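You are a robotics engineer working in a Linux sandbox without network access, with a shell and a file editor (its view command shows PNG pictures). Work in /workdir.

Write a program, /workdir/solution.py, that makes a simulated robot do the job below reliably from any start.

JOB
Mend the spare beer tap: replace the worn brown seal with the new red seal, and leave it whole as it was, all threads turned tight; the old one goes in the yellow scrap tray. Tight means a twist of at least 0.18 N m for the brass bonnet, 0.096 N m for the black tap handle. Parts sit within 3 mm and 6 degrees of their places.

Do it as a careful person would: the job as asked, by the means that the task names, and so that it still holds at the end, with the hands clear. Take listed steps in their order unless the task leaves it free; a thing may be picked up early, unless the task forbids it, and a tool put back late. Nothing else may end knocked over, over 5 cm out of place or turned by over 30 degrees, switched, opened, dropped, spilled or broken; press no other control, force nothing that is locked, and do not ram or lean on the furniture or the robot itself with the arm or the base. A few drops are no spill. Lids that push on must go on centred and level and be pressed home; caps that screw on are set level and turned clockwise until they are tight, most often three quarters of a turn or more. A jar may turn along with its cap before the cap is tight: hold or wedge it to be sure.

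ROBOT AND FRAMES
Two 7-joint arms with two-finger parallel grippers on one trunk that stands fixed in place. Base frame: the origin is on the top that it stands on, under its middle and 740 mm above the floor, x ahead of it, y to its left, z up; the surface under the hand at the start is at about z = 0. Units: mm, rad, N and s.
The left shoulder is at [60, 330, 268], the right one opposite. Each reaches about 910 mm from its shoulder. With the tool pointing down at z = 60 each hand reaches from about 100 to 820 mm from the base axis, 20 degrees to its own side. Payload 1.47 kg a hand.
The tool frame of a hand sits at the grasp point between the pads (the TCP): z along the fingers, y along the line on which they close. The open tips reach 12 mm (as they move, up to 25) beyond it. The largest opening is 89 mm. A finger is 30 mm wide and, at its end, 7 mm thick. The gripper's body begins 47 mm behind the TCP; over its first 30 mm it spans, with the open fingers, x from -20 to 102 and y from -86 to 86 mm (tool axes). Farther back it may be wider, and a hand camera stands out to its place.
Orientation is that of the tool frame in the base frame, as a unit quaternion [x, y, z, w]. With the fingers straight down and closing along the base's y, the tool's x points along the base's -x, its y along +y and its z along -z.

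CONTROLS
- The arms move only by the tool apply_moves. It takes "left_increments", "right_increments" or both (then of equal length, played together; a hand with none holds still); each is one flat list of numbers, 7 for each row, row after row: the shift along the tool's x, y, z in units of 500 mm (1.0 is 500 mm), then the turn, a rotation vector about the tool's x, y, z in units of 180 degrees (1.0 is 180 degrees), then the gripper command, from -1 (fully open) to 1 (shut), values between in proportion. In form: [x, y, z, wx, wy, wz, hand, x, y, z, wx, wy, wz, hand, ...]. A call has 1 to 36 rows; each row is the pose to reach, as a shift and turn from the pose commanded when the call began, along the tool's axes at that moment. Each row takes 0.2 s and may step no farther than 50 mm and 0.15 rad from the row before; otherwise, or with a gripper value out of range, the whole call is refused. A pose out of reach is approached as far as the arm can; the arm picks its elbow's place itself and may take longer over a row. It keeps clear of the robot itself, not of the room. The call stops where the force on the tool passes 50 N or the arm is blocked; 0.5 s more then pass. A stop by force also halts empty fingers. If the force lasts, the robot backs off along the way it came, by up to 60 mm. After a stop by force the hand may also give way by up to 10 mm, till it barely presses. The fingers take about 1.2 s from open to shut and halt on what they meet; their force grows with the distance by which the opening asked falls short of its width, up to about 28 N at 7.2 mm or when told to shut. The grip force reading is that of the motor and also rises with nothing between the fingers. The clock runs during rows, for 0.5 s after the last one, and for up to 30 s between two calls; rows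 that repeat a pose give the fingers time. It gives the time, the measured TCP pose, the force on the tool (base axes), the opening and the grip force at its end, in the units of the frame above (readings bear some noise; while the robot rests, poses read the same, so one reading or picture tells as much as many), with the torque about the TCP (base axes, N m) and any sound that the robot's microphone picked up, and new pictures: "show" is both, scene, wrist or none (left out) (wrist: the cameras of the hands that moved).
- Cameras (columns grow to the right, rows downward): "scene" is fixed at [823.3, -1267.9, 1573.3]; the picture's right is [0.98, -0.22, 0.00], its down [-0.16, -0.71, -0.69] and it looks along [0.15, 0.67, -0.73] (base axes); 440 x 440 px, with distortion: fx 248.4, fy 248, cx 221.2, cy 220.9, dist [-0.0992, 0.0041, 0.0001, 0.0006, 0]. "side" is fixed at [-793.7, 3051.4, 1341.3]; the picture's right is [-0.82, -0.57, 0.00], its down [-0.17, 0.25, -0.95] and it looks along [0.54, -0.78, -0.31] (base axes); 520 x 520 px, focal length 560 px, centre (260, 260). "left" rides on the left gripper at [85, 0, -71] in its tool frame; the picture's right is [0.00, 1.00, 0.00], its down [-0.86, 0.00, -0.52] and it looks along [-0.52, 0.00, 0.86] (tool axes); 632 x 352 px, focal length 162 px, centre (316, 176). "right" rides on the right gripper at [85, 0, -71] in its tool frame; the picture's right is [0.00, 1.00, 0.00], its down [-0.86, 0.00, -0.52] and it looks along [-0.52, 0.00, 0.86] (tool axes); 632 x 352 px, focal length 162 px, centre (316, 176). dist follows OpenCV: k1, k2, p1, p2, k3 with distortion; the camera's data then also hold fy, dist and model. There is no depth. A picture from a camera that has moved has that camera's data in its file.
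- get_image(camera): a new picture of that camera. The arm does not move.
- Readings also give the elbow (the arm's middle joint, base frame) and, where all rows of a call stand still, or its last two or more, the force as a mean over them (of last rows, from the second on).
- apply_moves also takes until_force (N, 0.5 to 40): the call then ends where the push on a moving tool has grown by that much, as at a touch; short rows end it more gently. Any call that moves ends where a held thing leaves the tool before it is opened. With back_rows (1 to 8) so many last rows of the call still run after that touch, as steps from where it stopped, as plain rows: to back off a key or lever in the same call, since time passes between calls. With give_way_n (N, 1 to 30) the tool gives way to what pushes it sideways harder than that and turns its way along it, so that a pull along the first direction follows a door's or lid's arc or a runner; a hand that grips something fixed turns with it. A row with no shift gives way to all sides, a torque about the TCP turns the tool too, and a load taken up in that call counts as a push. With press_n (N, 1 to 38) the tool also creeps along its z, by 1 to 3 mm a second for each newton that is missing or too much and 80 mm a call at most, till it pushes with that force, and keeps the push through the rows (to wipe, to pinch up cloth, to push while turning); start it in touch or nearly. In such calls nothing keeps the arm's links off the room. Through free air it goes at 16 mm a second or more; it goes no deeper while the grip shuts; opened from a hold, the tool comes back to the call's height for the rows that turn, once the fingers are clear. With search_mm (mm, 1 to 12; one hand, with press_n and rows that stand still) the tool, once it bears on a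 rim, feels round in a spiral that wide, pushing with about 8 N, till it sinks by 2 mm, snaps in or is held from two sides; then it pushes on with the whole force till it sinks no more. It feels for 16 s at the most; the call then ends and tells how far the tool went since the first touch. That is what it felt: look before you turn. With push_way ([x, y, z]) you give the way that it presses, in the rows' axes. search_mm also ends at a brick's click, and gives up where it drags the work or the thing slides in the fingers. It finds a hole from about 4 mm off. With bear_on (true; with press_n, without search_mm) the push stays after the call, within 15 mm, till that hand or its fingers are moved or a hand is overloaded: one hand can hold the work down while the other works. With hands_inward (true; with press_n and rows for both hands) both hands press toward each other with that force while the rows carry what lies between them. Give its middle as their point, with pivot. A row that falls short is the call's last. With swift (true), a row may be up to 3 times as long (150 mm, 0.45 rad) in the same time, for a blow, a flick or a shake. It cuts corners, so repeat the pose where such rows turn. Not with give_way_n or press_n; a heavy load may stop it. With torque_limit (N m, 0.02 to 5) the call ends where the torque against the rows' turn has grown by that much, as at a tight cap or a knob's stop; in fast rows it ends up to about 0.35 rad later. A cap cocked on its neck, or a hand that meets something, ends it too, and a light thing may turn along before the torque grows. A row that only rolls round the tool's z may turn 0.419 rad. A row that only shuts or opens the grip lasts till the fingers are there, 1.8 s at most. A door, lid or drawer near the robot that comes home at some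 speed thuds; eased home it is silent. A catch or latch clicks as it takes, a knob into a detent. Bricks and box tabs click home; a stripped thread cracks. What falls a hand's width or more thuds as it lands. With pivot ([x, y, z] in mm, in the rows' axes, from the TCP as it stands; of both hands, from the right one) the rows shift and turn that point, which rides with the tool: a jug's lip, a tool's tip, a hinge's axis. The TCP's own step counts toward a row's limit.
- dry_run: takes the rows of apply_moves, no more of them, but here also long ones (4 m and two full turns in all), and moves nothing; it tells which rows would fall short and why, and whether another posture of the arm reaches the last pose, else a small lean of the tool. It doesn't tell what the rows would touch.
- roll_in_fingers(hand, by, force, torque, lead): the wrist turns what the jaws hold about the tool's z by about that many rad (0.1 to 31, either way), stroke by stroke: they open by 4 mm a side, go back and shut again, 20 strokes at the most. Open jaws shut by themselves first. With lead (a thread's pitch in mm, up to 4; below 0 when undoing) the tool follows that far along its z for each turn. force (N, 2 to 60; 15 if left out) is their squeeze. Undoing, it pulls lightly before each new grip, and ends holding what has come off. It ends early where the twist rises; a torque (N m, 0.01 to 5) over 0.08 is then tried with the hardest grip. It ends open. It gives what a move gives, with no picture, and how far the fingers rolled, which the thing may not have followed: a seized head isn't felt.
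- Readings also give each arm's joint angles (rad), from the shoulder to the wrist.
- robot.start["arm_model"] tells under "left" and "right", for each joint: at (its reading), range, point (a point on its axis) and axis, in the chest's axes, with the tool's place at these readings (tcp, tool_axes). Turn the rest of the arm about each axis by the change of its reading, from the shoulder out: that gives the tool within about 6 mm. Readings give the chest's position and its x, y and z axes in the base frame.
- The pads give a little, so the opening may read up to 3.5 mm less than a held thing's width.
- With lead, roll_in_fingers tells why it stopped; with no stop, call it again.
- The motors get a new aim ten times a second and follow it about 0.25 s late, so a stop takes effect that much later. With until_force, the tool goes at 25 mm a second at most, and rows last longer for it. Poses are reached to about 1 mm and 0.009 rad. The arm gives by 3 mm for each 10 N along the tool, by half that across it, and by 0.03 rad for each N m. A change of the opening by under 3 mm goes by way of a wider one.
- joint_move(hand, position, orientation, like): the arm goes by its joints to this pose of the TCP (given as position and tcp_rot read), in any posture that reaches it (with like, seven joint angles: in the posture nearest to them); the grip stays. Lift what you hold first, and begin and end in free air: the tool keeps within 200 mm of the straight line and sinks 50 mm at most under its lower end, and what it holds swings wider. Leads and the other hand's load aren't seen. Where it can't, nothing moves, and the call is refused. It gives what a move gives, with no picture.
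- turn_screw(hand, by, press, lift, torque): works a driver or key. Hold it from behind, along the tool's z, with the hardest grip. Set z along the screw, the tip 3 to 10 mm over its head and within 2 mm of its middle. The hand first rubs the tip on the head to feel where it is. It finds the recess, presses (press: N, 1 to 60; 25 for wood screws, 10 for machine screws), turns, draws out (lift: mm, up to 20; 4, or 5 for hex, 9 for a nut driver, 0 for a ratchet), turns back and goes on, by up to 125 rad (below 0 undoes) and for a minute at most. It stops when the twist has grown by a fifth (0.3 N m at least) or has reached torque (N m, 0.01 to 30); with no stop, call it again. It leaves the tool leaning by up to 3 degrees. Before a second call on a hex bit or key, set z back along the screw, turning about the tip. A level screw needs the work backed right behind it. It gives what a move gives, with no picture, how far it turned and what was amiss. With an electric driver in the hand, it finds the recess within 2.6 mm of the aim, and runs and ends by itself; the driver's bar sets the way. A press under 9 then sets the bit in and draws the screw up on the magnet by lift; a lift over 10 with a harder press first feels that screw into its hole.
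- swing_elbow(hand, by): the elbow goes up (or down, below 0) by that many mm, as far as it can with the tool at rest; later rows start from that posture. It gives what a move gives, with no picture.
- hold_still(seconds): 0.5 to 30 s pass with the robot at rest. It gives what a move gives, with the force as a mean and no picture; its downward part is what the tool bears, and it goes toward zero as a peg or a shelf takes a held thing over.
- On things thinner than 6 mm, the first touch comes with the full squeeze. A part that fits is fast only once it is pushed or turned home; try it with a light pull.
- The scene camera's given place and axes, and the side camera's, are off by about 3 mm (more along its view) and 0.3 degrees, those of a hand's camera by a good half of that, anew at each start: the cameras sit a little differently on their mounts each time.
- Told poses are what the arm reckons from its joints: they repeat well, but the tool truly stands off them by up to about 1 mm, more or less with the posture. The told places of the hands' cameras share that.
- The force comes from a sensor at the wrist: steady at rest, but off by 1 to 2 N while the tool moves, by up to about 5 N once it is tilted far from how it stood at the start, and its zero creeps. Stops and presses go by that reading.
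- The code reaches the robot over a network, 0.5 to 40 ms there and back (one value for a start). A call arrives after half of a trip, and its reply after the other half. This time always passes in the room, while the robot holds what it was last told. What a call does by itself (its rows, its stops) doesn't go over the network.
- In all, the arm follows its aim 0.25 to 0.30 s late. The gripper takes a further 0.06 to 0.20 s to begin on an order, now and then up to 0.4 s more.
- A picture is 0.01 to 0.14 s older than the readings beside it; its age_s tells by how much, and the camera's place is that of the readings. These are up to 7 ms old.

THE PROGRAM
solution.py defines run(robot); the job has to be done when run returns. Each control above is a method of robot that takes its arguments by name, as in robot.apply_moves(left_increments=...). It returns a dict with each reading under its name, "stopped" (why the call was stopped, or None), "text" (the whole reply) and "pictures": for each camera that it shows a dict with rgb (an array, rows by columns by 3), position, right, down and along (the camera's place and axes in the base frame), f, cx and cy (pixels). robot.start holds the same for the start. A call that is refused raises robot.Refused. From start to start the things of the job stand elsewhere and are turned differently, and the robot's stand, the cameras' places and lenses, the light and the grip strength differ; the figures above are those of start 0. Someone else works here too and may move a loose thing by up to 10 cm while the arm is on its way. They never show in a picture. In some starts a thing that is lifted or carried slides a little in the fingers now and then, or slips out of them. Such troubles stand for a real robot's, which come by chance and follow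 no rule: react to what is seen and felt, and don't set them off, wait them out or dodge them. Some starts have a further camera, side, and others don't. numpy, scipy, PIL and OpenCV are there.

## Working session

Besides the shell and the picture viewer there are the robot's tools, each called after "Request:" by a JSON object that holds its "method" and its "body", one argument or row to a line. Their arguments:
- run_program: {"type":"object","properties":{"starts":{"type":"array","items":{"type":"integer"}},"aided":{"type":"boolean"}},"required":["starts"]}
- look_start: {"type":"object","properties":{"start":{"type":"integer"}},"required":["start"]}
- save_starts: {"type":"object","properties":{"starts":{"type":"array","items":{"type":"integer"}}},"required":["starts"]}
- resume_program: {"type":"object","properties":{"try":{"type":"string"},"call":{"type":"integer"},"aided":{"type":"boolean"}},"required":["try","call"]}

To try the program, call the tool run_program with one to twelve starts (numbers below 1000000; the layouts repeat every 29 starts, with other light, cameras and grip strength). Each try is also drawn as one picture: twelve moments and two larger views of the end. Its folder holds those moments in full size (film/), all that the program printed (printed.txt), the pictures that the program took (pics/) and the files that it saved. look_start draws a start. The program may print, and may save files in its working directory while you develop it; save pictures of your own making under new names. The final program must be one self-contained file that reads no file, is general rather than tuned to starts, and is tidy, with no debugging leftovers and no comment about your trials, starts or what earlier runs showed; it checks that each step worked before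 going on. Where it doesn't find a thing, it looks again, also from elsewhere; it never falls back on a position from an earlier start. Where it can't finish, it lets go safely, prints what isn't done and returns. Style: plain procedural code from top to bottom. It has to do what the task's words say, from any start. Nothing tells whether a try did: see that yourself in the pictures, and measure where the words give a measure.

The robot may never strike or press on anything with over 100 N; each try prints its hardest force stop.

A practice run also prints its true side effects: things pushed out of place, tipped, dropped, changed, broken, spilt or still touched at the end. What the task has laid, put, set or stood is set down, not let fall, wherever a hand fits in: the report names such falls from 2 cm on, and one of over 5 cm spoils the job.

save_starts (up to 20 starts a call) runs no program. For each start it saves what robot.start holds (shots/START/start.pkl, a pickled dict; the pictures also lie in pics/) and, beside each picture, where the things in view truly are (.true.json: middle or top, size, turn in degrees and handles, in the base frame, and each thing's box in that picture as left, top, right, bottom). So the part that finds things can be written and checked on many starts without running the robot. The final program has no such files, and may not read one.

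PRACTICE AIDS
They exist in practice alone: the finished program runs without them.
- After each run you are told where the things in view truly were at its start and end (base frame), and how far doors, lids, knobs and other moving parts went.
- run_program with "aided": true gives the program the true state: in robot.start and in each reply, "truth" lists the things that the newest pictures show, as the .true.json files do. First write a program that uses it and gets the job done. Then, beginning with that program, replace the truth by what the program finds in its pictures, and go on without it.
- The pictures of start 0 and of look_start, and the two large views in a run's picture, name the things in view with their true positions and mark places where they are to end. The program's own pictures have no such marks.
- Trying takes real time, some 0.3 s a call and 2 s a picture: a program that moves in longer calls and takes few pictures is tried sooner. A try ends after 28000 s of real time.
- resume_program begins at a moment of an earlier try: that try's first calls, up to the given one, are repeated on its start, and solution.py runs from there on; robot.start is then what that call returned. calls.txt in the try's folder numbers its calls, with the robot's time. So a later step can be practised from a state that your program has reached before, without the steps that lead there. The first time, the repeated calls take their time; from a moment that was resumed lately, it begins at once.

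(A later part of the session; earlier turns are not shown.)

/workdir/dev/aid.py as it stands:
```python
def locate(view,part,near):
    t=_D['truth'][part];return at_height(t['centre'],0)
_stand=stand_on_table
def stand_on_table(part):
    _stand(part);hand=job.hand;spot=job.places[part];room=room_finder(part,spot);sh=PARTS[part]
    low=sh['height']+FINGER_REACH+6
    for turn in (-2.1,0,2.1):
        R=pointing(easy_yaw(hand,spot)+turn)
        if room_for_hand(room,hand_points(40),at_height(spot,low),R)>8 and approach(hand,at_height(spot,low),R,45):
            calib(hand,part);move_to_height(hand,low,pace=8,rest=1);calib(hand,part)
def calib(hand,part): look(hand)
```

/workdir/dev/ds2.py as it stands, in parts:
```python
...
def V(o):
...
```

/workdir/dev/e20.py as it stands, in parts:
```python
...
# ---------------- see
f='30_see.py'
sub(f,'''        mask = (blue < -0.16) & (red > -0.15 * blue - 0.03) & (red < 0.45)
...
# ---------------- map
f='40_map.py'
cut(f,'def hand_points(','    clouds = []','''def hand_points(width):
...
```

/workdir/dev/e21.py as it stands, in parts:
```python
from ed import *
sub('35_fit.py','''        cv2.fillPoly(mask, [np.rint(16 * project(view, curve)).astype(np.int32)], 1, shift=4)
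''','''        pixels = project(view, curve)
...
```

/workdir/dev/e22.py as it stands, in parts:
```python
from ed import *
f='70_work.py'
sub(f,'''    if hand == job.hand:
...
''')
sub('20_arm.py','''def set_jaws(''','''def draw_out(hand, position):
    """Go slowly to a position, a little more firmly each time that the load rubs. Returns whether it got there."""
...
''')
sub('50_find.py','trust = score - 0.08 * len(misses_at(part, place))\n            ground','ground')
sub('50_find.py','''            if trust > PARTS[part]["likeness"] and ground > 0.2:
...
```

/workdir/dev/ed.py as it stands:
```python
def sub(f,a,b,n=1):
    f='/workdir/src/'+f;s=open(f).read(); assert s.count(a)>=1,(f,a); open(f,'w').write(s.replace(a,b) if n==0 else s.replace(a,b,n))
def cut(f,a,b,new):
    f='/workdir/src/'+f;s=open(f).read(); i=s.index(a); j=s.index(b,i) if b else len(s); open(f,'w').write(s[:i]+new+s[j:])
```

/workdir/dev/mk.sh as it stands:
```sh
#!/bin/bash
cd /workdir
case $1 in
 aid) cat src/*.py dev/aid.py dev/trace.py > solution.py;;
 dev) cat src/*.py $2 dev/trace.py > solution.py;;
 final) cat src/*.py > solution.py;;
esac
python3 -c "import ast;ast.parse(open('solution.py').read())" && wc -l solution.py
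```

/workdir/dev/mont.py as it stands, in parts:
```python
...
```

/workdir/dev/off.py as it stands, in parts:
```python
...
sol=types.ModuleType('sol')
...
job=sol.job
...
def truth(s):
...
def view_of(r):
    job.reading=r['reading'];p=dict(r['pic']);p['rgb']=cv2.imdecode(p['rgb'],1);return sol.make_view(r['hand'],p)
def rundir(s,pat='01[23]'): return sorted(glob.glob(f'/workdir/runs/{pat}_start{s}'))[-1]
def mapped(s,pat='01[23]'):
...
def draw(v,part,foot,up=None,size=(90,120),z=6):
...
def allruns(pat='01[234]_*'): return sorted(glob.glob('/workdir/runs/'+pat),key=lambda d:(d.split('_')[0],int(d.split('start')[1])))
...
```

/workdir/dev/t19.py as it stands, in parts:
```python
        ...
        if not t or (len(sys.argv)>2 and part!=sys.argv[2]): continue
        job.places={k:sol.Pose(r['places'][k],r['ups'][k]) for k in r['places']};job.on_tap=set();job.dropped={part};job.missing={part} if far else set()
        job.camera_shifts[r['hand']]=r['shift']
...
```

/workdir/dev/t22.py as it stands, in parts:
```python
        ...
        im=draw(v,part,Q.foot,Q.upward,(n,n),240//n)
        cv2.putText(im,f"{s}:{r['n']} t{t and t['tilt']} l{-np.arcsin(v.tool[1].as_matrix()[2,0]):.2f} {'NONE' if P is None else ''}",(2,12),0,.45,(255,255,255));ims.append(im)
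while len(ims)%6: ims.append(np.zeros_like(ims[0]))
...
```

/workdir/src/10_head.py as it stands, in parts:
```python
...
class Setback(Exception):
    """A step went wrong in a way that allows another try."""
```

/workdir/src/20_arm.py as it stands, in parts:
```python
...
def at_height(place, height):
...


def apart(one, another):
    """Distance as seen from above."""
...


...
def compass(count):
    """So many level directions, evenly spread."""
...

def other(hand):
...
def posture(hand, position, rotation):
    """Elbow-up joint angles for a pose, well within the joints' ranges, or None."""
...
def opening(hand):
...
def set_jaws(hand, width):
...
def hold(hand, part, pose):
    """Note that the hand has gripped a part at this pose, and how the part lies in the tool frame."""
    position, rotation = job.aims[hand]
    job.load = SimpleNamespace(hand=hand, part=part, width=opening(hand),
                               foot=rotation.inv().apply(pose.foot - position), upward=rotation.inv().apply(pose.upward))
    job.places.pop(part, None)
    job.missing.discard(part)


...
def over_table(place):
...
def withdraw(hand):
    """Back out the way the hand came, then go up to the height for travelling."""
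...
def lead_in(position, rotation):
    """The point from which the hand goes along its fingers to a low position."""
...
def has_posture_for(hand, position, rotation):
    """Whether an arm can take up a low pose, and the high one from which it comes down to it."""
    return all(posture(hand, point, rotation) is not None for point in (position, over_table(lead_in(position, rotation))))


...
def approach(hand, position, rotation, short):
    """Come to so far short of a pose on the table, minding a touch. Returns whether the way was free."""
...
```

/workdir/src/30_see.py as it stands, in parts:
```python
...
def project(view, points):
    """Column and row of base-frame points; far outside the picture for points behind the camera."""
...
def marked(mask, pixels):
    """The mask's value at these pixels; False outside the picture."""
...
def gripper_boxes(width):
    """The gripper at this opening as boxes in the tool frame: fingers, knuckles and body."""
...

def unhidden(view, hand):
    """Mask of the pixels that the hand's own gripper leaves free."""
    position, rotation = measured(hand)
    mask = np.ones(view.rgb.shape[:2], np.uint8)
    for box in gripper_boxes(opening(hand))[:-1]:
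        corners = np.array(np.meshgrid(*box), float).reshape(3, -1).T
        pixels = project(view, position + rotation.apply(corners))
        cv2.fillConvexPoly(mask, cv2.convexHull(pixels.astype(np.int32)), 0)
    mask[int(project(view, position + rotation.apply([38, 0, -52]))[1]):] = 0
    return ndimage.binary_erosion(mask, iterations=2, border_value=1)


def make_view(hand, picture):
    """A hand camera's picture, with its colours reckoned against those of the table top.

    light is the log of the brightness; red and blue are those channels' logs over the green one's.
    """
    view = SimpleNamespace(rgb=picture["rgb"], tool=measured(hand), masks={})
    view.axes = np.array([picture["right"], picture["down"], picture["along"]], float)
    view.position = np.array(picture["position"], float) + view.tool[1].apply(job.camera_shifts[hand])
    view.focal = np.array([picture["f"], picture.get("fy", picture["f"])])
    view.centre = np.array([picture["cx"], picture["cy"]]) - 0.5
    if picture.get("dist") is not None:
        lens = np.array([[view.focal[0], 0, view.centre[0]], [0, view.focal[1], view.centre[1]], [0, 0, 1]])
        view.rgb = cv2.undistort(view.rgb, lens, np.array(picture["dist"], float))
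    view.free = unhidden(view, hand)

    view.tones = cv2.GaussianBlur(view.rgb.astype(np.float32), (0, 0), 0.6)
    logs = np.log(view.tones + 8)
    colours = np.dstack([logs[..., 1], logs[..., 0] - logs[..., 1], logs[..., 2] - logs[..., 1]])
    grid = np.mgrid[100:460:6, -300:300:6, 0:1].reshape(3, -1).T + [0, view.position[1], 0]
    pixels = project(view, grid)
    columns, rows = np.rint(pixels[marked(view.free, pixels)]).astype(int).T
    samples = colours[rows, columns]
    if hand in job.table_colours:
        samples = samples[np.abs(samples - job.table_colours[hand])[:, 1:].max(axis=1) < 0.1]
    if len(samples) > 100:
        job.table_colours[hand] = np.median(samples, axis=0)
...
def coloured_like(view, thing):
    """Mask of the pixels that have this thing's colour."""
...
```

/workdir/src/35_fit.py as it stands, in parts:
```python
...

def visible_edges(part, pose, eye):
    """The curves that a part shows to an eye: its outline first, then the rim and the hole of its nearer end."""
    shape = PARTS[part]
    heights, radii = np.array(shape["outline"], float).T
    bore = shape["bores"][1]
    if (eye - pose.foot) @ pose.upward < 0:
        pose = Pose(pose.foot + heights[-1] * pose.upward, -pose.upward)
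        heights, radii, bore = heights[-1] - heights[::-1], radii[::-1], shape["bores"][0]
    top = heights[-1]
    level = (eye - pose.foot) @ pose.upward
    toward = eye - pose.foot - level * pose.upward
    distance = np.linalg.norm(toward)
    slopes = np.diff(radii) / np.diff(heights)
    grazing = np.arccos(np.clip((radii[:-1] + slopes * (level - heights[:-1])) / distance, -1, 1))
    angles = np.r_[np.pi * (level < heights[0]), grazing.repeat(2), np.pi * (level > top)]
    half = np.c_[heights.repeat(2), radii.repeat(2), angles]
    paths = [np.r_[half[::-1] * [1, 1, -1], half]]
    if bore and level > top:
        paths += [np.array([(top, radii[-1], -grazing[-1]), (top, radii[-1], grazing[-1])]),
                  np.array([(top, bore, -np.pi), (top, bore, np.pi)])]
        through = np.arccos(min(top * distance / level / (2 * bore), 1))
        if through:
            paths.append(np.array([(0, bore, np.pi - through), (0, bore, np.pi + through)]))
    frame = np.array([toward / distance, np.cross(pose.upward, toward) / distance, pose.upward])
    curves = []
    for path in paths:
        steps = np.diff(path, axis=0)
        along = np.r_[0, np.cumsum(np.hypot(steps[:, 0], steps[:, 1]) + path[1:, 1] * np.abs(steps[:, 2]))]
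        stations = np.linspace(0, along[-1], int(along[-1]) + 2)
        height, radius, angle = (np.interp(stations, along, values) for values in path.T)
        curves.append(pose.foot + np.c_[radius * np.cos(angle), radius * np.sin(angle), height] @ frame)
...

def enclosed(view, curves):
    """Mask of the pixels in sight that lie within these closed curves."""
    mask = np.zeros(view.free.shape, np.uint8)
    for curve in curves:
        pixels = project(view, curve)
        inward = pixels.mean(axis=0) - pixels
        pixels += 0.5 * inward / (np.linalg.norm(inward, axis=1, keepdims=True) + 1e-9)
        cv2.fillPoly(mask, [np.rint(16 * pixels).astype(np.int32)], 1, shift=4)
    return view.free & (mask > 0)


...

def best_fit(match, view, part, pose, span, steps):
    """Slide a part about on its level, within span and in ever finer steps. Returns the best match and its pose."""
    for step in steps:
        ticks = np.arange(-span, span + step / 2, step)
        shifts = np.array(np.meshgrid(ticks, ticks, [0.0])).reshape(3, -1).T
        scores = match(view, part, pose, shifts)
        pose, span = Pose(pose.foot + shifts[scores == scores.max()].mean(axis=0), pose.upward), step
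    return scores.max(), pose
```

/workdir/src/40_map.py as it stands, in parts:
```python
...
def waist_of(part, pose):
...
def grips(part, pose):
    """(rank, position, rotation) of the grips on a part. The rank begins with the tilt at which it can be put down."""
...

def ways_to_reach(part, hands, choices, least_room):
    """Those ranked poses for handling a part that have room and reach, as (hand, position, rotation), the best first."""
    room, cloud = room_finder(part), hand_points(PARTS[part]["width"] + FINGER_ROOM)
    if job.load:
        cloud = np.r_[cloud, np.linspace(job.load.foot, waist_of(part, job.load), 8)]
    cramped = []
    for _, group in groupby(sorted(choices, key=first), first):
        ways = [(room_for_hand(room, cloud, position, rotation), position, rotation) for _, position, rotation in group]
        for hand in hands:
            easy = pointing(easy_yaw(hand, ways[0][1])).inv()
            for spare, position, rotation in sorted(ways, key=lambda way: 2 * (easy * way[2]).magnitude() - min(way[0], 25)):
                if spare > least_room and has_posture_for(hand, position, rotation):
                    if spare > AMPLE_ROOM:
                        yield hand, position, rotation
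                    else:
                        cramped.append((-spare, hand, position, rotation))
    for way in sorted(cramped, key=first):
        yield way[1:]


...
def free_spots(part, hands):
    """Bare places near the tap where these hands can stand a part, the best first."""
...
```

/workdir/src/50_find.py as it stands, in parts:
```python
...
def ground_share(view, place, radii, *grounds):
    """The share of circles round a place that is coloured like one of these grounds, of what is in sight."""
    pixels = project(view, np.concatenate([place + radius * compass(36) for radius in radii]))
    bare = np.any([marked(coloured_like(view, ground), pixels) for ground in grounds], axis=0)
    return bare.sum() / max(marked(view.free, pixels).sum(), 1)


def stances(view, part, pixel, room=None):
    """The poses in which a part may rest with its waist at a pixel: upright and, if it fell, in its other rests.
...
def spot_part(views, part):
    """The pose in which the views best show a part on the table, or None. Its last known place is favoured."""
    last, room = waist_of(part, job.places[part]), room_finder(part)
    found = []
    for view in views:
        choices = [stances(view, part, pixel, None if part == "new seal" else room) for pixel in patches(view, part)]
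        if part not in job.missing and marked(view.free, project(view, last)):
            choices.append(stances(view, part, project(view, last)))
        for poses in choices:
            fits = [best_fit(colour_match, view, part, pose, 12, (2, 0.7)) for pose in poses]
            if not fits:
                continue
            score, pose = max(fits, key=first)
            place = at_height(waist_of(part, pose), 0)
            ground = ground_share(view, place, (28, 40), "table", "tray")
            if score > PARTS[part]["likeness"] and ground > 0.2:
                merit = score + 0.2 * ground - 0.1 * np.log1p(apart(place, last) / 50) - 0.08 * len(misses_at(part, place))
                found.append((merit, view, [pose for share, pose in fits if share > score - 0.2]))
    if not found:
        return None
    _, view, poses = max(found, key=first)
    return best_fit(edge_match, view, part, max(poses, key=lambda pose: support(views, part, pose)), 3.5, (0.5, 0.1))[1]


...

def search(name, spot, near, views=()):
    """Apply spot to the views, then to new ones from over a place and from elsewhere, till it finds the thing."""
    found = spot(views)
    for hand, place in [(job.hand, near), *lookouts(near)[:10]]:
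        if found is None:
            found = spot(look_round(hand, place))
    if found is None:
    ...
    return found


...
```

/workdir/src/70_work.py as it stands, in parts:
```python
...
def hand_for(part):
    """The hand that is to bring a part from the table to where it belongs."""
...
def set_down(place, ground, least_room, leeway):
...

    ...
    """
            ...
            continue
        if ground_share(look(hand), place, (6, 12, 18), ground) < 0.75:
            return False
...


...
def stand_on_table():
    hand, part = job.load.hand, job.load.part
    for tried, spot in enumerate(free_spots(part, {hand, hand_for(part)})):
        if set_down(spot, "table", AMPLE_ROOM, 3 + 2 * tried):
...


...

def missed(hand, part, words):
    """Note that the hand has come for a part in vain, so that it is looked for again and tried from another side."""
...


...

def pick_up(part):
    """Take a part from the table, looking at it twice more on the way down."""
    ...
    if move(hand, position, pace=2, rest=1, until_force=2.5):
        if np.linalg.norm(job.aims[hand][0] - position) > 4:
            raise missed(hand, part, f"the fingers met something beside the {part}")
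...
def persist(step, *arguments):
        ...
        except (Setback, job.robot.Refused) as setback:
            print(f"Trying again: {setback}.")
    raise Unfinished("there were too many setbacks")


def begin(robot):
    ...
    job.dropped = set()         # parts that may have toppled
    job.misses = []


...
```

```bash
cd /workdir; cp -r src src_v018; cd dev; cat > e23.py <<'E'
from ed import *
# --- grain match
sub('35_fit.py','''def visible_edges(part, pose, eye):
    """The curves that a part shows to an eye: its outline first, then the rim and the hole of its nearer end."""''','''def visible_edges(part, pose, eye, streaks=0):
    """The curves that a part shows to an eye.

    Its outline comes first, then so many streaks along its wall, then the rim and the hole of its nearer end.
    """''')
sub('35_fit.py','''    if bore and level > top:
''','''    barrel = np.diff(heights).argmax()
    for angle in np.linspace(-0.6, 0.6, streaks) * grazing[barrel] if grazing[barrel] > 0.5 else []:
        paths.append(np.c_[heights[barrel:barrel + 2] + [1.5, -1.5], radii[barrel:barrel + 2], [angle] * 2])
    if bore and level > top:
''')
sub('35_fit.py','        if through:\n','        if through and not streaks:\n')
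cut('35_fit.py','def enclosed(','def best_fit(','''def grain_match(view, part, pose, shifts):
    """For each shift of a part, the length in pixels over which its edges and streaks run with the picture's grain."""
    curves = visible_edges(part, pose, view.position, streaks=5)
    points = np.concatenate(curves)
    steps = np.concatenate([np.gradient(project(view, curve), axis=0) @ [1, 1j] for curve in curves])
    wanted = steps ** 2 / (np.abs(steps) + 1e-9) * marked(view.free, project(view, points))
    wanted[len(curves[0]):] *= 0.4
    grain = cv2.remap(view.grain, project(view, points + shifts[:, None]).astype(np.float32), None, cv2.INTER_LINEAR)
    return grain[..., 0] @ wanted.real + grain[..., 1] @ wanted.imag


''')
sub('30_see.py','''over the green one's.
''','''over the green one's.
    grain is the direction of the edges, as a vector at twice their angle.
''')
sub('30_see.py','''    colours = np.dstack(''','''    slopes = (cv2.Scharr(logs, -1, 1, 0) + 1j * cv2.Scharr(logs, -1, 0, 1)) / 32
    grain = -(slopes ** 2).sum(axis=2) / ((np.abs(slopes) ** 2).sum(axis=2) + 0.08 ** 2)
    view.grain = np.dstack([grain.real, grain.imag]).astype(np.float32)

    colours = np.dstack(''')
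# --- the load hides part of the picture
sub('30_see.py','''    """Mask of the pixels that the hand's own gripper leaves free."""''','''    """Mask of the pixels that the hand's own gripper and its load leave free."""''')
sub('30_see.py','''    for box in gripper_boxes(opening(hand))[:-1]:
        corners = np.array(np.meshgrid(*box), float).reshape(3, -1).T
''','''    solids = [np.array(np.meshgrid(*box), float).reshape(3, -1).T for box in gripper_boxes(opening(hand))[:-1]]
    for corners in solids + ([load_points()] if job.load and job.load.hand == hand else []):
''')
sub('30_see.py','''def unhidden(''','''def load_points():
    """Points round the carried part, in the tool frame."""
    load = job.load
    circle = Rotation.align_vectors([load.upward], [UP])[0].apply(compass(12))
    return np.concatenate([[load.foot], *(load.foot + height * load.upward + radius * circle
                                          for height, radius in PARTS[load.part]["outline"])])


def unhidden(''')
sub('40_map.py','np.r_[cloud, np.linspace(job.load.foot, waist_of(part, job.load), 8)]','np.r_[cloud, load_points()]')
sub('50_find.py','return bare.sum() / max(marked(view.free, pixels).sum(), 1)','return (bare.sum() + 1) / (marked(view.free, pixels).sum() + 1)')
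sub('70_work.py','(6, 12, 18), ground)','(6, 12, 18, 24), ground)')
# --- evidence from all views since the part last moved
cut('50_find.py','    _, view, poses = max(found','def search(','''    _, view, place, poses = max(found, key=first)
    job.sightings[part] = list(views) + (job.sightings.get(part, [])[:8] if apart(place, last) < 8 else [])
    pose = max(poses, key=lambda pose: support(part, pose)) if len(poses) > 1 else poses[0]
    return best_fit(edge_match, view, part, pose, 3.5, (0.5, 0.1))[1]


def support(part, pose):
    """How well the views taken since a part last moved bear out this pose."""
    return sum(best_fit(grain_match, view, part, pose, 4, (1, 0.5))[0] for view in job.sightings[part])


def misses_at(part, place):
    """How often a hand has come to this place for a part in vain."""
    return sum(name == part and apart(where, place) < 25 for name, where in job.misses)


''')
sub('50_find.py','0.08 * len(misses_at(part, place))','0.08 * misses_at(part, place)')
sub('50_find.py','found.append((merit, view, [pose','found.append((merit, view, place, [pose')
sub('20_arm.py','''    job.places.pop(part, None)
''','''    job.places.pop(part, None)
    job.sightings.pop(part, None)
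''')
sub('20_arm.py','''    """Whether an arm can take up a low pose, and the high one from which it comes down to it."""
    return all(posture(hand, point, rotation) is not None for point in (position, over_table(lead_in(position, rotation))))''','''    """Whether an arm can take up a low pose, and those on its way down to it."""
    entry = lead_in(position, rotation)
    return all(posture(hand, point, rotation) is not None for point in (position, entry, over_table(entry)))''')
# --- mishaps
sub('40_map.py','''def ways_to_reach(''','''def mishaps_at(position, rotation):
    """How often something has gone wrong with a hand in about this pose."""
    return sum(apart(position, where) < 80 and (rotation * turn.inv()).magnitude() < 0.3 for where, turn in job.mishaps)


def ways_to_reach(''')
sub('40_map.py','''                    if spare > AMPLE_ROOM:
                        yield hand, position, rotation
                    else:
                        cramped.append((-spare, hand, position, rotation))
    for way in sorted(cramped, key=first):''','''                    if spare > AMPLE_ROOM and not mishaps_at(position, rotation):
                        yield hand, position, rotation
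                    else:
                        doubtful.append(((mishaps_at(position, rotation), -spare), hand, position, rotation))
    for way in sorted(doubtful, key=first):''')
sub('40_map.py','cramped = []','doubtful = []')
cut('70_work.py','def missed(','def pick_up(','''def missed(part, words):
    """Note that a hand has come for a part in vain, so that the part is looked for again."""
    job.misses.append((part, waist_of(part, job.places[part])))
    job.sightings.pop(part, None)
    job.missing.add(part)
    return Setback(words)


def come_near(part):
    """Bring whichever hand has room for it, open, to a little short of a part on the table. Returns that hand."""
    hands = [hand_for(part), other(hand_for(part))]
    for hand, position, rotation in islice(ways_to_reach(part, hands, grips(part, job.places[part]), SCANT_ROOM), 12):
        withdraw(hand)
        set_jaws(hand, PARTS[part]["width"] + FINGER_ROOM)
        if approach(hand, position, rotation, 60):
            return hand
    raise missed(part, f"no hand could get at the {part}")


''')
sub('70_work.py','missed(hand, part','missed(part',0)
sub('70_work.py','job.aims[hand][0] - position) > 4:','job.aims[hand][0] - position) > 0.6 * shape["slide"]:')
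sub('70_work.py','''            print(f"Trying again: {setback}.")
''','''            print(f"Trying again: {setback}.")
            job.mishaps += job.aims.values()
''')
sub('70_work.py','''    job.misses = []
''','''    job.sightings = {}          # the views of each part since it last moved
    job.misses = []             # where a hand has come for a part in vain
    job.mishaps = []            # the hands' poses at each setback
''')
sub('70_work.py','enumerate(free_spots(part, {hand, hand_for(part)}))','enumerate(islice(free_spots(part, {hand, hand_for(part)}), 16))')
E
python3 e23.py; python3 -c "import scipy;print(scipy.__version__)"; cat > t28.py <<'E'
from ds2 import *
import collections,warnings
from types import SimpleNamespace as NS
job.axis=np.array([2000.,0]);job.to_column=np.array([1.,0]);job.tray=NS(middle=np.array([3000.,0,4]),axes=np.eye(2));job.heights[:]=0;job.on_tap=set()
def ok(o,P):
    if P is None: return 'none'
    u=P.upward;d=u@o['up']/np.linalg.norm(o['up'])
    return 'ok' if d>.95 else 'sign' if d<-.95 else 'ang' if abs(u[2])<.5 and abs(o['up'][2])<.5 else 'bad'
G=collections.defaultdict(list)
for o in D:G[o['g']].append(o)
C=collections.Counter()
for g,L in list(G.items())[int(sys.argv[1])::2]:
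    def go(os,hist):
        job.places={'bonnet':sol.Pose(sol.at_height(os[0]['c'],0),sol.UP)};job.dropped={'bonnet'};job.missing={'bonnet'} if os[0]['far'] else set();job.sightings={'bonnet':hist}
        vs=[V(o) for o in os];P=sol.spot_part(vs,'bonnet');e=0 if P is None else sol.apart(P.foot+13.5*P.upward,os[0]['c']);return ok(os[0],P)+('' if e<3 else f'!{e:.0f}'),vs
    far=[o for o in L if o['far']][:4];t=time.time()
    a,H=go(far,[]) if far else ('-',[]);C['far',a]+=1;bad=[];t=time.time()-t
    for o in L:
        if o['far']: continue
        b=go([o],[])[0];C['near',b]+=1
        if b!='ok': bad.append((o['n'],b,go([o],H)[0]))
    print(g,L[0]['up'].round(1),a,f'{t:.0f}s',bad,flush=True)
print(C)
E
export OMP_NUM_THREADS=1; time (python3 t28.py 0 & python3 t28.py 1; wait)
```

```text
1.16.1
0:143 [0. 0. 1.] ok 2s [(158, 'bad!13', 'bad!13')]
0:226 [ 0.9  0.5 -0. ] ok 2s []
0:345 [-0. -0. -1.] ok!6 2s []
1:143 [0. 0. 1.] ok 2s [(167, 'bad', 'bad!5')]
1:226 [1.  0.3 0. ] ok 2s []
2:142 [0. 0. 1.] ok 3s []
3:142 [0. 0. 1.] ok 2s [(157, 'sign', 'sign')]
3:225 [-0.7  0.7  0. ] ok 2s []
5:141 [0. 0. 1.] ok 2s [(183, 'bad!13', 'ok')]
5:204 [0. 0. 1.] ok 2s []
5:267 [0. 0. 1.] ok 2s [(291, 'sign!4', 'ok')]
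6:141 [0. 0. 1.] ok 2s []
6:226 [1.  0.2 0. ] ok 2s []
7:142 [0. 0. 1.] ok 2s [(193, 'sign', 'sign')]
7:202 [0. 0. 1.] ok 2s []
7:265 [0. 0. 1.] ok 2s []
9:142 [0. 0. 1.] ok 2s []
9:225 [1. 0. 0.] ok 2s []
12:127 [0. 0. 1.] ok 2s []
12:210 [-1.   0.3  0. ] ok 2s []
17:142 [0. 0. 1.] ok 1s []
17:225 [-1.   0.3  0. ] ok 1s []
25:150 [-1. -0. -0.] ok 2s []
21:185 [-0. -0. -1.] ok 2s []
8:283 [-0. -0. -1.] ok 1s []
25:160 [-0. -0. -1.] ok 1s [(178, 'ok!4', 'ok!4')]
27:164 [-0. -0. -1.] ok 2s [(180, 'sign', 'ok'), (182, 'bad!3', 'bad!4'), (200, 'bad!6', 'bad!4')]
28:163 [-0. -0. -1.] ok 2s []
28:210 [ 0.9 -0.5 -0. ] - 0s []
Counter({('near', 'ok'): 67, ('far', 'ok'): 13, ('near', 'bad!13'): 2, ('near', 'sign'): 2, ('far', 'ok!6'): 1, ('near', 'sign!4'): 1, ('near', 'bad!3'): 1, ('near', 'bad!6'): 1, ('far', '-'): 1})
28:264 [ 0.9  0.5 -0. ] - 0s []
Counter({('near', 'ok'): 81, ('far', 'ok'): 14, ('near', 'bad'): 1, ('near', 'sign'): 1, ('near', 'ok!4'): 1, ('far', '-'): 1})
real	1m8.726s
user	2m15.035s
sys	0m0.590s
```

```bash
cd /workdir/dev; cat > t29.py <<'E'
from ds2 import *
from types import SimpleNamespace as NS
job.axis=np.array([2000.,0]);job.to_column=np.array([1.,0]);job.tray=NS(middle=np.array([3000.,0,4]),axes=np.eye(2));job.heights[:]=0;job.on_tap=set()
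ims=[]
for o in D:
    if (o['s'],o['n']) in [(0,158),(1,167),(3,157),(5,183),(5,291),(7,193),(27,182),(27,200),(25,178)]:
        v=V(o);job.dropped={'bonnet'}
        fits=[sol.best_fit(sol.colour_match,v,'bonnet',P,12,(2,.7)) for P in sol.stances(v,'bonnet',sol.project(v,o['c']))]
        sc=np.array([f[0] for f in fits]);print(o['s'],o['n'],o['up'],sc[0].round(2),sc[1:-1].max().round(2),sc[-1].round(2),[round(float(sol.apart(fits[i][1].foot,o['c'])),1) for i in(0,-1)])
        c=sol.project(v,o['c']);n=48
        f=lambda a:cv2.resize(cv2.getRectSubPix(a,(n,n),tuple(map(float,np.rint(c)+.5))),(144,144),interpolation=0)
        g=lambda a:np.dstack([np.clip(a,0,255).astype(np.uint8)]*3)
        ims.append(np.vstack([f(v.rgb),f(g(sol.coloured_like(v,'bonnet')*255)),sol.draw(v,'bonnet',o['c']-13.5*o['up'],o['up'],(48,48),3)]))
cv2.imwrite('/workdir/view/b29.png',np.hstack(ims)[...,::-1])
E
python3 t29.py
```

```text
0 158 [0. 0. 1.] 0.81 0.86 0.81 [2.5, 10.2]Traceback (most recent call last):
  File "/workdir/dev/t29.py", line 13, in <module>
    ims.append(np.vstack([f(v.rgb),f(g(sol.coloured_like(v,'bonnet')*255)),sol.draw(v,'bonnet',o['c']-13.5*o['up'],o['up'],(48,48),3)]))
                                                                           ^^^^^^^^
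AttributeError: module 'sol' has no attribute 'draw'
```

View /workdir/view/b29.png

```text
The path /workdir/view/b29.png does not exist. Please provide a valid path.
```

```bash
cd /workdir/dev; sed -i 's/sol.draw/draw/' t29.py; python3 t29.py
```

```text
0 158 [0. 0. 1.] 0.81 0.86 0.81 [2.5, 10.2]
1 167 [0. 0. 1.] 0.73 0.99 0.79 [2.9, 2.3]
3 157 [0. 0. 1.] 0.72 0.96 0.93 [2.9, 1.4]
5 183 [0. 0. 1.] 0.87 0.84 0.81 [7.0, 10.4]
5 291 [0. 0. 1.] 0.91 0.78 0.8 [4.8, 9.4]
7 193 [0. 0. 1.] 0.7 0.93 0.79 [2.6, 1.5]
25 178 [-0. -0. -1.] 1.0 1.0 0.96 [9.3, 3.7]
27 182 [-0. -0. -1.] 0.68 0.97 0.74 [0.8, 2.8]
27 200 [-0. -0. -1.] 0.73 0.97 0.76 [0.6, 1.1]
```

View /workdir/view/b29.png

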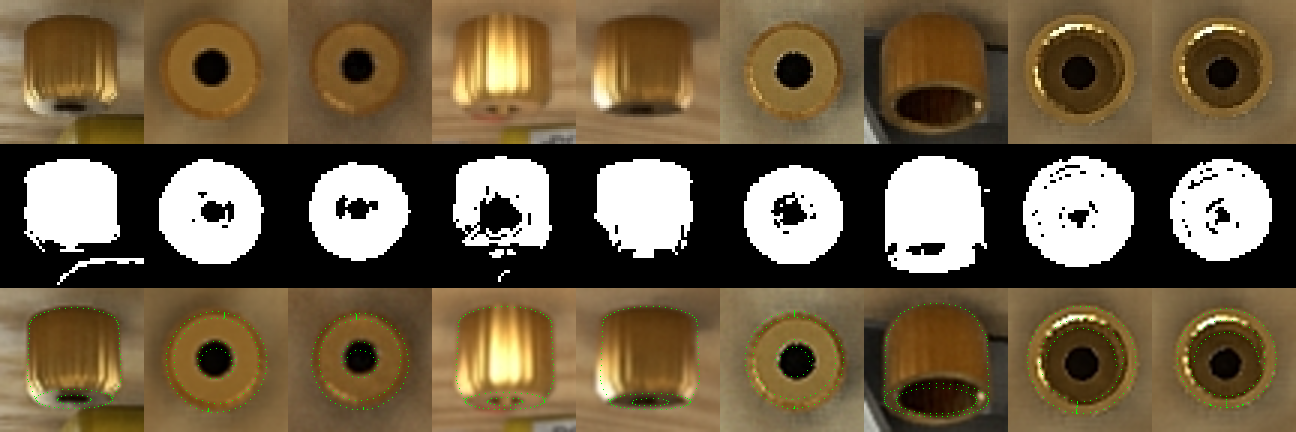

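```bash
cd /workdir/dev; cat > e24.py <<'E'
from ed import *
sub('35_fit.py','''    half = np.c_[heights.repeat(2), radii.repeat(2), angles]
''','''    outermost = (np.r_[angles[1:], 1] > 0) & (np.r_[0, 0, angles[1:-1]] < np.pi) | (level <= top)
    half = np.c_[heights.repeat(2), radii.repeat(2), angles][outermost]
''')
sub('50_find.py','''    pose = max(poses, key=lambda pose: support(part, pose)) if len(poses) > 1 else poses[0]
''','''    pose = poses[0]
    if part in job.dropped:
        pose = best_fit(grain_match, view, part, max(poses, key=lambda pose: support(part, pose)), 7.5, (1.5, 0.5))[1]
''')
sub('50_find.py','pose, 4, (1, 0.5))[0] for','pose, 7.5, (1.5, 0.5))[0] for')
sub('50_find.py','share > score - 0.2]','share > score - 0.25]')
E
python3 e24.py; export OMP_NUM_THREADS=1; time (python3 t28.py 0 & python3 t28.py 1; wait) | grep -v "ok .s \[\]"; (python3 t19.py '017_*' > /tmp/a.txt 2>&1 & python3 t19.py '016_*' > /tmp/b.txt 2>&1; wait); cat /tmp/a.txt /tmp/b.txt | wc -l;  cat /tmp/a.txt /tmp/b.txt | grep -E "WRONG|NONE|Error"
```

```text
0:143 [0. 0. 1.] ok 2s [(158, 'bad!13', 'bad!13')]
0:226 [ 0.9  0.5 -0. ] ok 2s [(268, 'ok!4', 'ok!4')]
0:345 [-0. -0. -1.] ok!6 2s []
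5:141 [0. 0. 1.] ok 2s [(183, 'bad!13', 'ok')]
5:267 [0. 0. 1.] ok 3s [(291, 'sign', 'ok')]
25:160 [-0. -0. -1.] ok 2s [(178, 'ok!3', 'ok!3')]
27:164 [-0. -0. -1.] ok 2s [(180, 'sign', 'ok!5'), (182, 'sign', 'ok'), (200, 'sign', 'ok!4')]
28:210 [ 0.9 -0.5 -0. ] - 0s []
Counter({('near', 'ok'): 68, ('far', 'ok'): 13, ('near', 'sign'): 4, ('near', 'bad!13'): 2, ('far', 'ok!6'): 1, ('far', '-'): 1})
28:264 [ 0.9  0.5 -0. ] - 0s []
Counter({('near', 'ok'): 82, ('far', 'ok'): 14, ('near', 'ok!4'): 1, ('near', 'ok!3'): 1, ('far', '-'): 1})
417
10 205 far bonnet err [-1.1  1.9] tilt 180/0 head 0/-45.0 2.9s WRONG
10 511 True worn seal NONE [316.0, 123.0, 8.0] 0
11 188 near washer err [ 3.3 -0.3] tilt 90/0 head 120/-166.0 1.6s WRONG
11 299 near bonnet err [ 8.8 -5.1] tilt 90/0 head 67/-152.0 1.3s WRONG
17 276 far new seal err [2.7 4.6] tilt 90/0 head -105/-175.0 0.7s WRONG
25 191 True bonnet NONE [425.0, 144.0, 16.0] 170
25 238 True bonnet NONE [427.0, 142.0, 16.0] 171
25 255 True bonnet NONE [427.0, 142.0, 16.0] 171
25 264 True bonnet NONE [427.0, 142.0, 16.0] 171
25 273 True bonnet NONE [427.0, 142.0, 16.0] 171
25 299 True bonnet NONE [427.0, 142.0, 16.0] 171
25 316 True bonnet NONE [427.0, 142.0, 16.0] 171
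25 325 True bonnet NONE [427.0, 142.0, 16.0] 171
25 334 True bonnet NONE [427.0, 142.0, 16.0] 171
25 359 True bonnet NONE [427.0, 142.0, 16.0] 171
25 362 True bonnet NONE [427.0, 142.0, 16.0] 171
25 393 True bonnet NONE [427.0, 142.0, 16.0] 171
25 410 True bonnet NONE [427.0, 142.0, 16.0] 171
25 419 True bonnet NONE [427.0, 142.0, 16.0] 171
25 428 True bonnet NONE [427.0, 142.0, 16.0] 171
25 453 True bonnet NONE [427.0, 142.0, 16.0] 171
25 456 True bonnet NONE [427.0, 142.0, 16.0] 171
10 421 False new seal NONE [307.0, 327.0, 4.0] 0
real	1m18.954s
user	2m34.346s
sys	0m0.579s
```

```bash
cd /workdir/dev; grep -E "^(10|11|17) " /tmp/a.txt | cut -c1-90 | grep -B2 -A3 WRONG; grep "^25" /tmp/a.txt | head -24; cat > t30.py <<'E'
from off import *
ims=[]
for a in sys.argv[1:]:
    run,lo,hi,part=a.split(':');s,R=load('/workdir/runs/'+run)
    for r in R:
        t=r['truth'].get(part)
        if int(lo)<=r['n']<=int(hi) and t:
            job.camera_shifts[r['hand']]=r['shift'];v=view_of(r);c=sol.project(v,np.array(t['centre']));n=48
            f=lambda a:cv2.resize(cv2.getRectSubPix(a,(n,n),tuple(map(float,np.rint(c)+.5))),(144,144),interpolation=0)
            g=lambda a:np.dstack([np.clip(a,0,255).astype(np.uint8)]*3)
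            im=np.vstack([f(v.rgb),f(g(sol.coloured_like(v,part)*255))]);cv2.putText(im,f"{s}:{r['n']}",(2,12),0,.45,(255,255,255));ims.append(im)
while len(ims)%9: ims.append(ims[0]*0)
cv2.imwrite('/workdir/view/b30.png',np.vstack([np.hstack(ims[i:i+9]) for i in range(0,len(ims),9)])[...,::-1])
E
python3 t30.py 017_start10:198:205:bonnet 017_start11:188:188:washer 017_start11:299:299:bonnet "017_start17:269:276:new seal" 017_start25:184:191:bonnet 017_start25:231:238:bonnet
```

```text
10 183 near bonnet err [-0.4  0.3] tilt 0/0 head 0/-62.0 1.5s 
10 185 near bonnet err [-0.7  0.7] tilt 0/0 head 0/-62.0 1.7s 
10 205 far bonnet err [-1.1  1.9] tilt 180/0 head 0/-45.0 2.9s WRONG
10 212 near bonnet err [-1.2 -0.1] tilt 0/0 head 0/-33.0 0.6s 
10 221 near bonnet err [-0.7 -0.3] tilt 0/0 head 0/-33.0 0.9s 
10 223 near bonnet err [-0.8 -0.3] tilt 0/0 head 0/-33.0 1.3s 
--
11 169 near washer err [ 2.5 -1.4] tilt 0/0 head 0/-166.0 1.3s 
11 171 near washer err [ 2.3 -0.9] tilt 0/0 head 0/-166.0 1.2s 
11 188 near washer err [ 3.3 -0.3] tilt 90/0 head 120/-166.0 1.6s WRONG
11 209 near worn seal err [ 2.2 -1.5] tilt 0/0 head 0/-120.0 0.4s 
11 218 near new seal err [ 2.4 -1. ] tilt 0/0 head 0/-168.0 0.4s 
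11 220 near new seal err [ 2.6 -0.8] tilt 0/0 head 0/-168.0 0.5s 
--
11 266 near bonnet err [ 2.8 -1.2] tilt 0/0 head 0/-137.0 0.8s 
11 268 near bonnet err [ 2.4 -0.9] tilt 0/0 head 0/-137.0 1.0s 
11 299 near bonnet err [ 8.8 -5.1] tilt 90/0 head 67/-152.0 1.3s WRONG
11 308 near bonnet err [ 2.3 -2. ] tilt 0/0 head 0/-152.0 1.6s 
11 310 near bonnet err [ 2.1 -1.8] tilt 0/0 head 0/-152.0 1.8s 
11 345 near bonnet err [ 2.5 -1.9] tilt 0/0 head 0/-153.0 2.0s 
--
17 260 far new seal err [-0.7 -1.7] tilt 0/0 head 0/-175.0 2.3s 
17 268 far new seal err [-0.7 -1.4] tilt 0/0 head 0/-175.0 2.7s 
17 276 far new seal err [2.7 4.6] tilt 90/0 head -105/-175.0 0.7s WRONG
17 284 far new seal err [-0.  -2.3] tilt 0/0 head 0/-175.0 1.6s 
17 292 far new seal err [-2.3 -0.3] tilt 0/0 head 0/-175.0 2.7s 
17 300 far new seal err [ 0.7 -1.5] tilt 0/0 head 0/-175.0 2.7s 
25 67 near handle err [-2.4 -0.9] tilt 0/0 head 0/-70.0 0.4s 
25 140 far bonnet err [-1.5  1.1] tilt 180/180 head 0/73.0 1.5s 
25 148 near bonnet err [0.8 1.7] tilt 180/180 head 0/73.0 1.4s 
25 150 near bonnet err [-0.5  1.2] tilt 180/180 head 0/73.0 1.6s 
25 169 far bonnet err [-0.9 -1.2] tilt 180/169 head 0/54.0 1.5s 
25 176 near bonnet err [ 0.3 -2.2] tilt 180/169 head 0/54.0 0.4s 
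25 178 near bonnet err [ 0.5 -2.9] tilt 180/169 head 0/54.0 0.6s 
25 191 True bonnet NONE [425.0, 144.0, 16.0] 170
25 200 far bonnet err [ 0.1 -1.9] tilt 180/170 head 0/54.0 1.8s 
25 207 near bonnet err [-1.1 -1.1] tilt 180/170 head 0/54.0 1.7s 
25 217 near bonnet err [-0.1 -1.5] tilt 180/170 head 0/54.0 2.1s 
25 227 near bonnet err [-0.4 -1.3] tilt 180/171 head 0/57.0 2.2s 
25 238 True bonnet NONE [427.0, 142.0, 16.0] 171
25 247 far bonnet err [ 1.3 -3.8] tilt 180/171 head 0/57.0 3.4s 
25 255 True bonnet NONE [427.0, 142.0, 16.0] 171
25 260 far bonnet err [1.6 0.6] tilt 180/171 head 0/57.0 2.5s 
25 264 True bonnet NONE [427.0, 142.0, 16.0] 171
25 273 True bonnet NONE [427.0, 142.0, 16.0] 171
25 281 far bonnet err [0.6 0.9] tilt 180/171 head 0/57.0 3.3s 
25 288 near bonnet err [-0.5 -1.5] tilt 180/171 head 0/57.0 2.2s 
25 299 True bonnet NONE [427.0, 142.0, 16.0] 171
25 308 far bonnet err [ 0.8 -3.7] tilt 180/171 head 0/57.0 3.0s 
25 316 True bonnet NONE [427.0, 142.0, 16.0] 171
25 321 far bonnet err [1.4 0.5] tilt 180/171 head 0/57.0 2.6s 
```

View /workdir/view/b30.png

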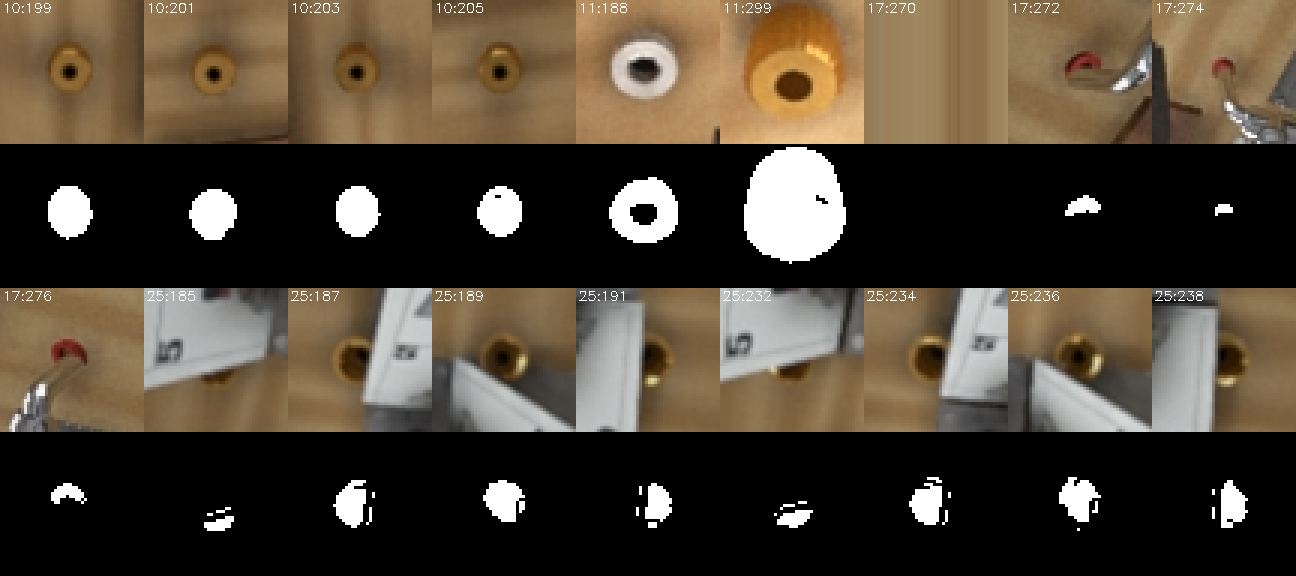

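```bash
cd /workdir/dev; sed -i 's/job.missing={part} if far else set()/job.missing={part} if far else set();job.sightings={}/' t19.py; python3 t19.py 017_start11 | grep -c WRONG;  cat > t31.py <<'E'
from off import *
import re
for d in allruns(sys.argv[1]):
    try: T=open(d+'/trace.txt').readlines()[:1500]
    except: continue
    s=int(d.split('start')[1]);ax=np.array(truth(s%29)['brass bonnet']['centre'][:2])
    for i,l in enumerate(T):
        m=re.search(r'##### .*the (.*) slipped out',l)
        if m:
            p=[re.search(r'(\S+) (\[.*?\]) e',x) for x in T[i-4:i]];p=[x for x in p if x][-2]
            own=any('DROP' in x for x in T[i-8:i])
            t=[x for x in T[i:] if 'PIC' in x and m[1]+':' in x and 'true' in x][:1]
            if t:
                t=re.search(r'true (\[.*?\]) yaw \S+ tilt (\S+)',t[0]);t=((np.array(eval(t[1]))-[*ax,0]).astype(int).tolist(),t[2])
            print(d.split('/')[-1],'own' if own else 'REAL',m[1],p[1].split('/')[-1],(np.array(eval(p[2]))-[*ax,0]).astype(int).tolist(),'->',t)
E
python3 t31.py '01[2-7]_*'
```

```text
0
014_start14 REAL bonnet withdraw [202, 180, 227] -> []
014_start21 REAL bonnet bonnet:take_off [0, 0, 189] -> []
016_start8 REAL bonnet withdraw [40, -281, 168] -> ([6, -334, 14], '180')
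016_start8 REAL bonnet withdraw [40, -281, 274] -> ([42, -282, 14], '180')
016_start8 REAL bonnet withdraw [41, -283, 119] -> ([40, -284, 14], '180')
016_start10 REAL washer set_down [-140, -80, 49] -> ([-140, -79, 4], '0')
016_start17 REAL bonnet swing_to [199, 119, 289] -> ([206, 136, 14], '0')
016_start17 REAL new seal withdraw [-52, 12, 59] -> ([-57, -6, 4], '0')
016_start21 REAL bonnet lift_off_stem [0, 0, 188] -> ([-90, 65, 14], '180')
016_start21 REAL bonnet approach [-139, 81, 91] -> ([-90, 65, 14], '180')
016_start21 REAL bonnet approach [-139, 81, 105] -> ([-139, 80, 14], '180')
016_start25 REAL bonnet swing_to [80, 120, 289] -> ([165, 121, 17], '90')
017_start4 own bonnet bonnet:pick_up [61, 161, 89] -> ([59, 161, 14], '0')
017_start8 own handle handle:pick_up [19, -141, 137] -> ([19, -140, 48], '0')
017_start10 own handle approach [160, 80, 162] -> ([161, 80, 48], '0')
017_start10 own bonnet joint_move [19, -140, 290] -> ([34, -147, 14], '0')
017_start10 REAL bonnet approach [19, -140, 150] -> ([21, -141, 14], '0')
017_start11 own washer joint_move [1, 238, 290] -> ([13, 222, 4], '0')
017_start11 own handle withdraw [23, -140, 289] -> ([22, -140, 48], '0')
017_start21 own handle set_down [220, 99, 117] -> ([221, 101, 48], '0')
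017_start21 own handle withdraw [223, 102, 168] -> ([224, 102, 48], '0')
017_start21 REAL bonnet withdraw [-140, 82, 290] -> ([-142, 82, 14], '0')
017_start21 REAL bonnet bonnet:pick_up [-141, 82, 90] -> ([-133, 87, 14], '0')
017_start24 own handle approach [-40, 199, 162] -> ([-41, 200, 48], '0')
017_start24 own handle withdraw [-39, 198, 290] -> ([-37, 198, 48], '0')
017_start25 REAL bonnet joint_move [75, 107, 296] -> ([53, 248, 14], '180')
017_start25 own bonnet withdraw [111, 265, 289] -> ([144, 55, 16], '169')
017_start27 REAL bonnet joint_move [95, 132, 293] -> ([59, 108, 14], '0')
017_start27 own bonnet approach [100, 139, 149] -> ([133, 97, 14], '180')
017_start28 own bonnet approach [200, 119, 141] -> ([189, 115, 14], '0')
017_start28 own bonnet joint_move [200, 119, 290] -> ([207, 59, 14], '180')
```

```bash
cd /workdir; dev/mk.sh dev
```

```text
1471 solution.py
```

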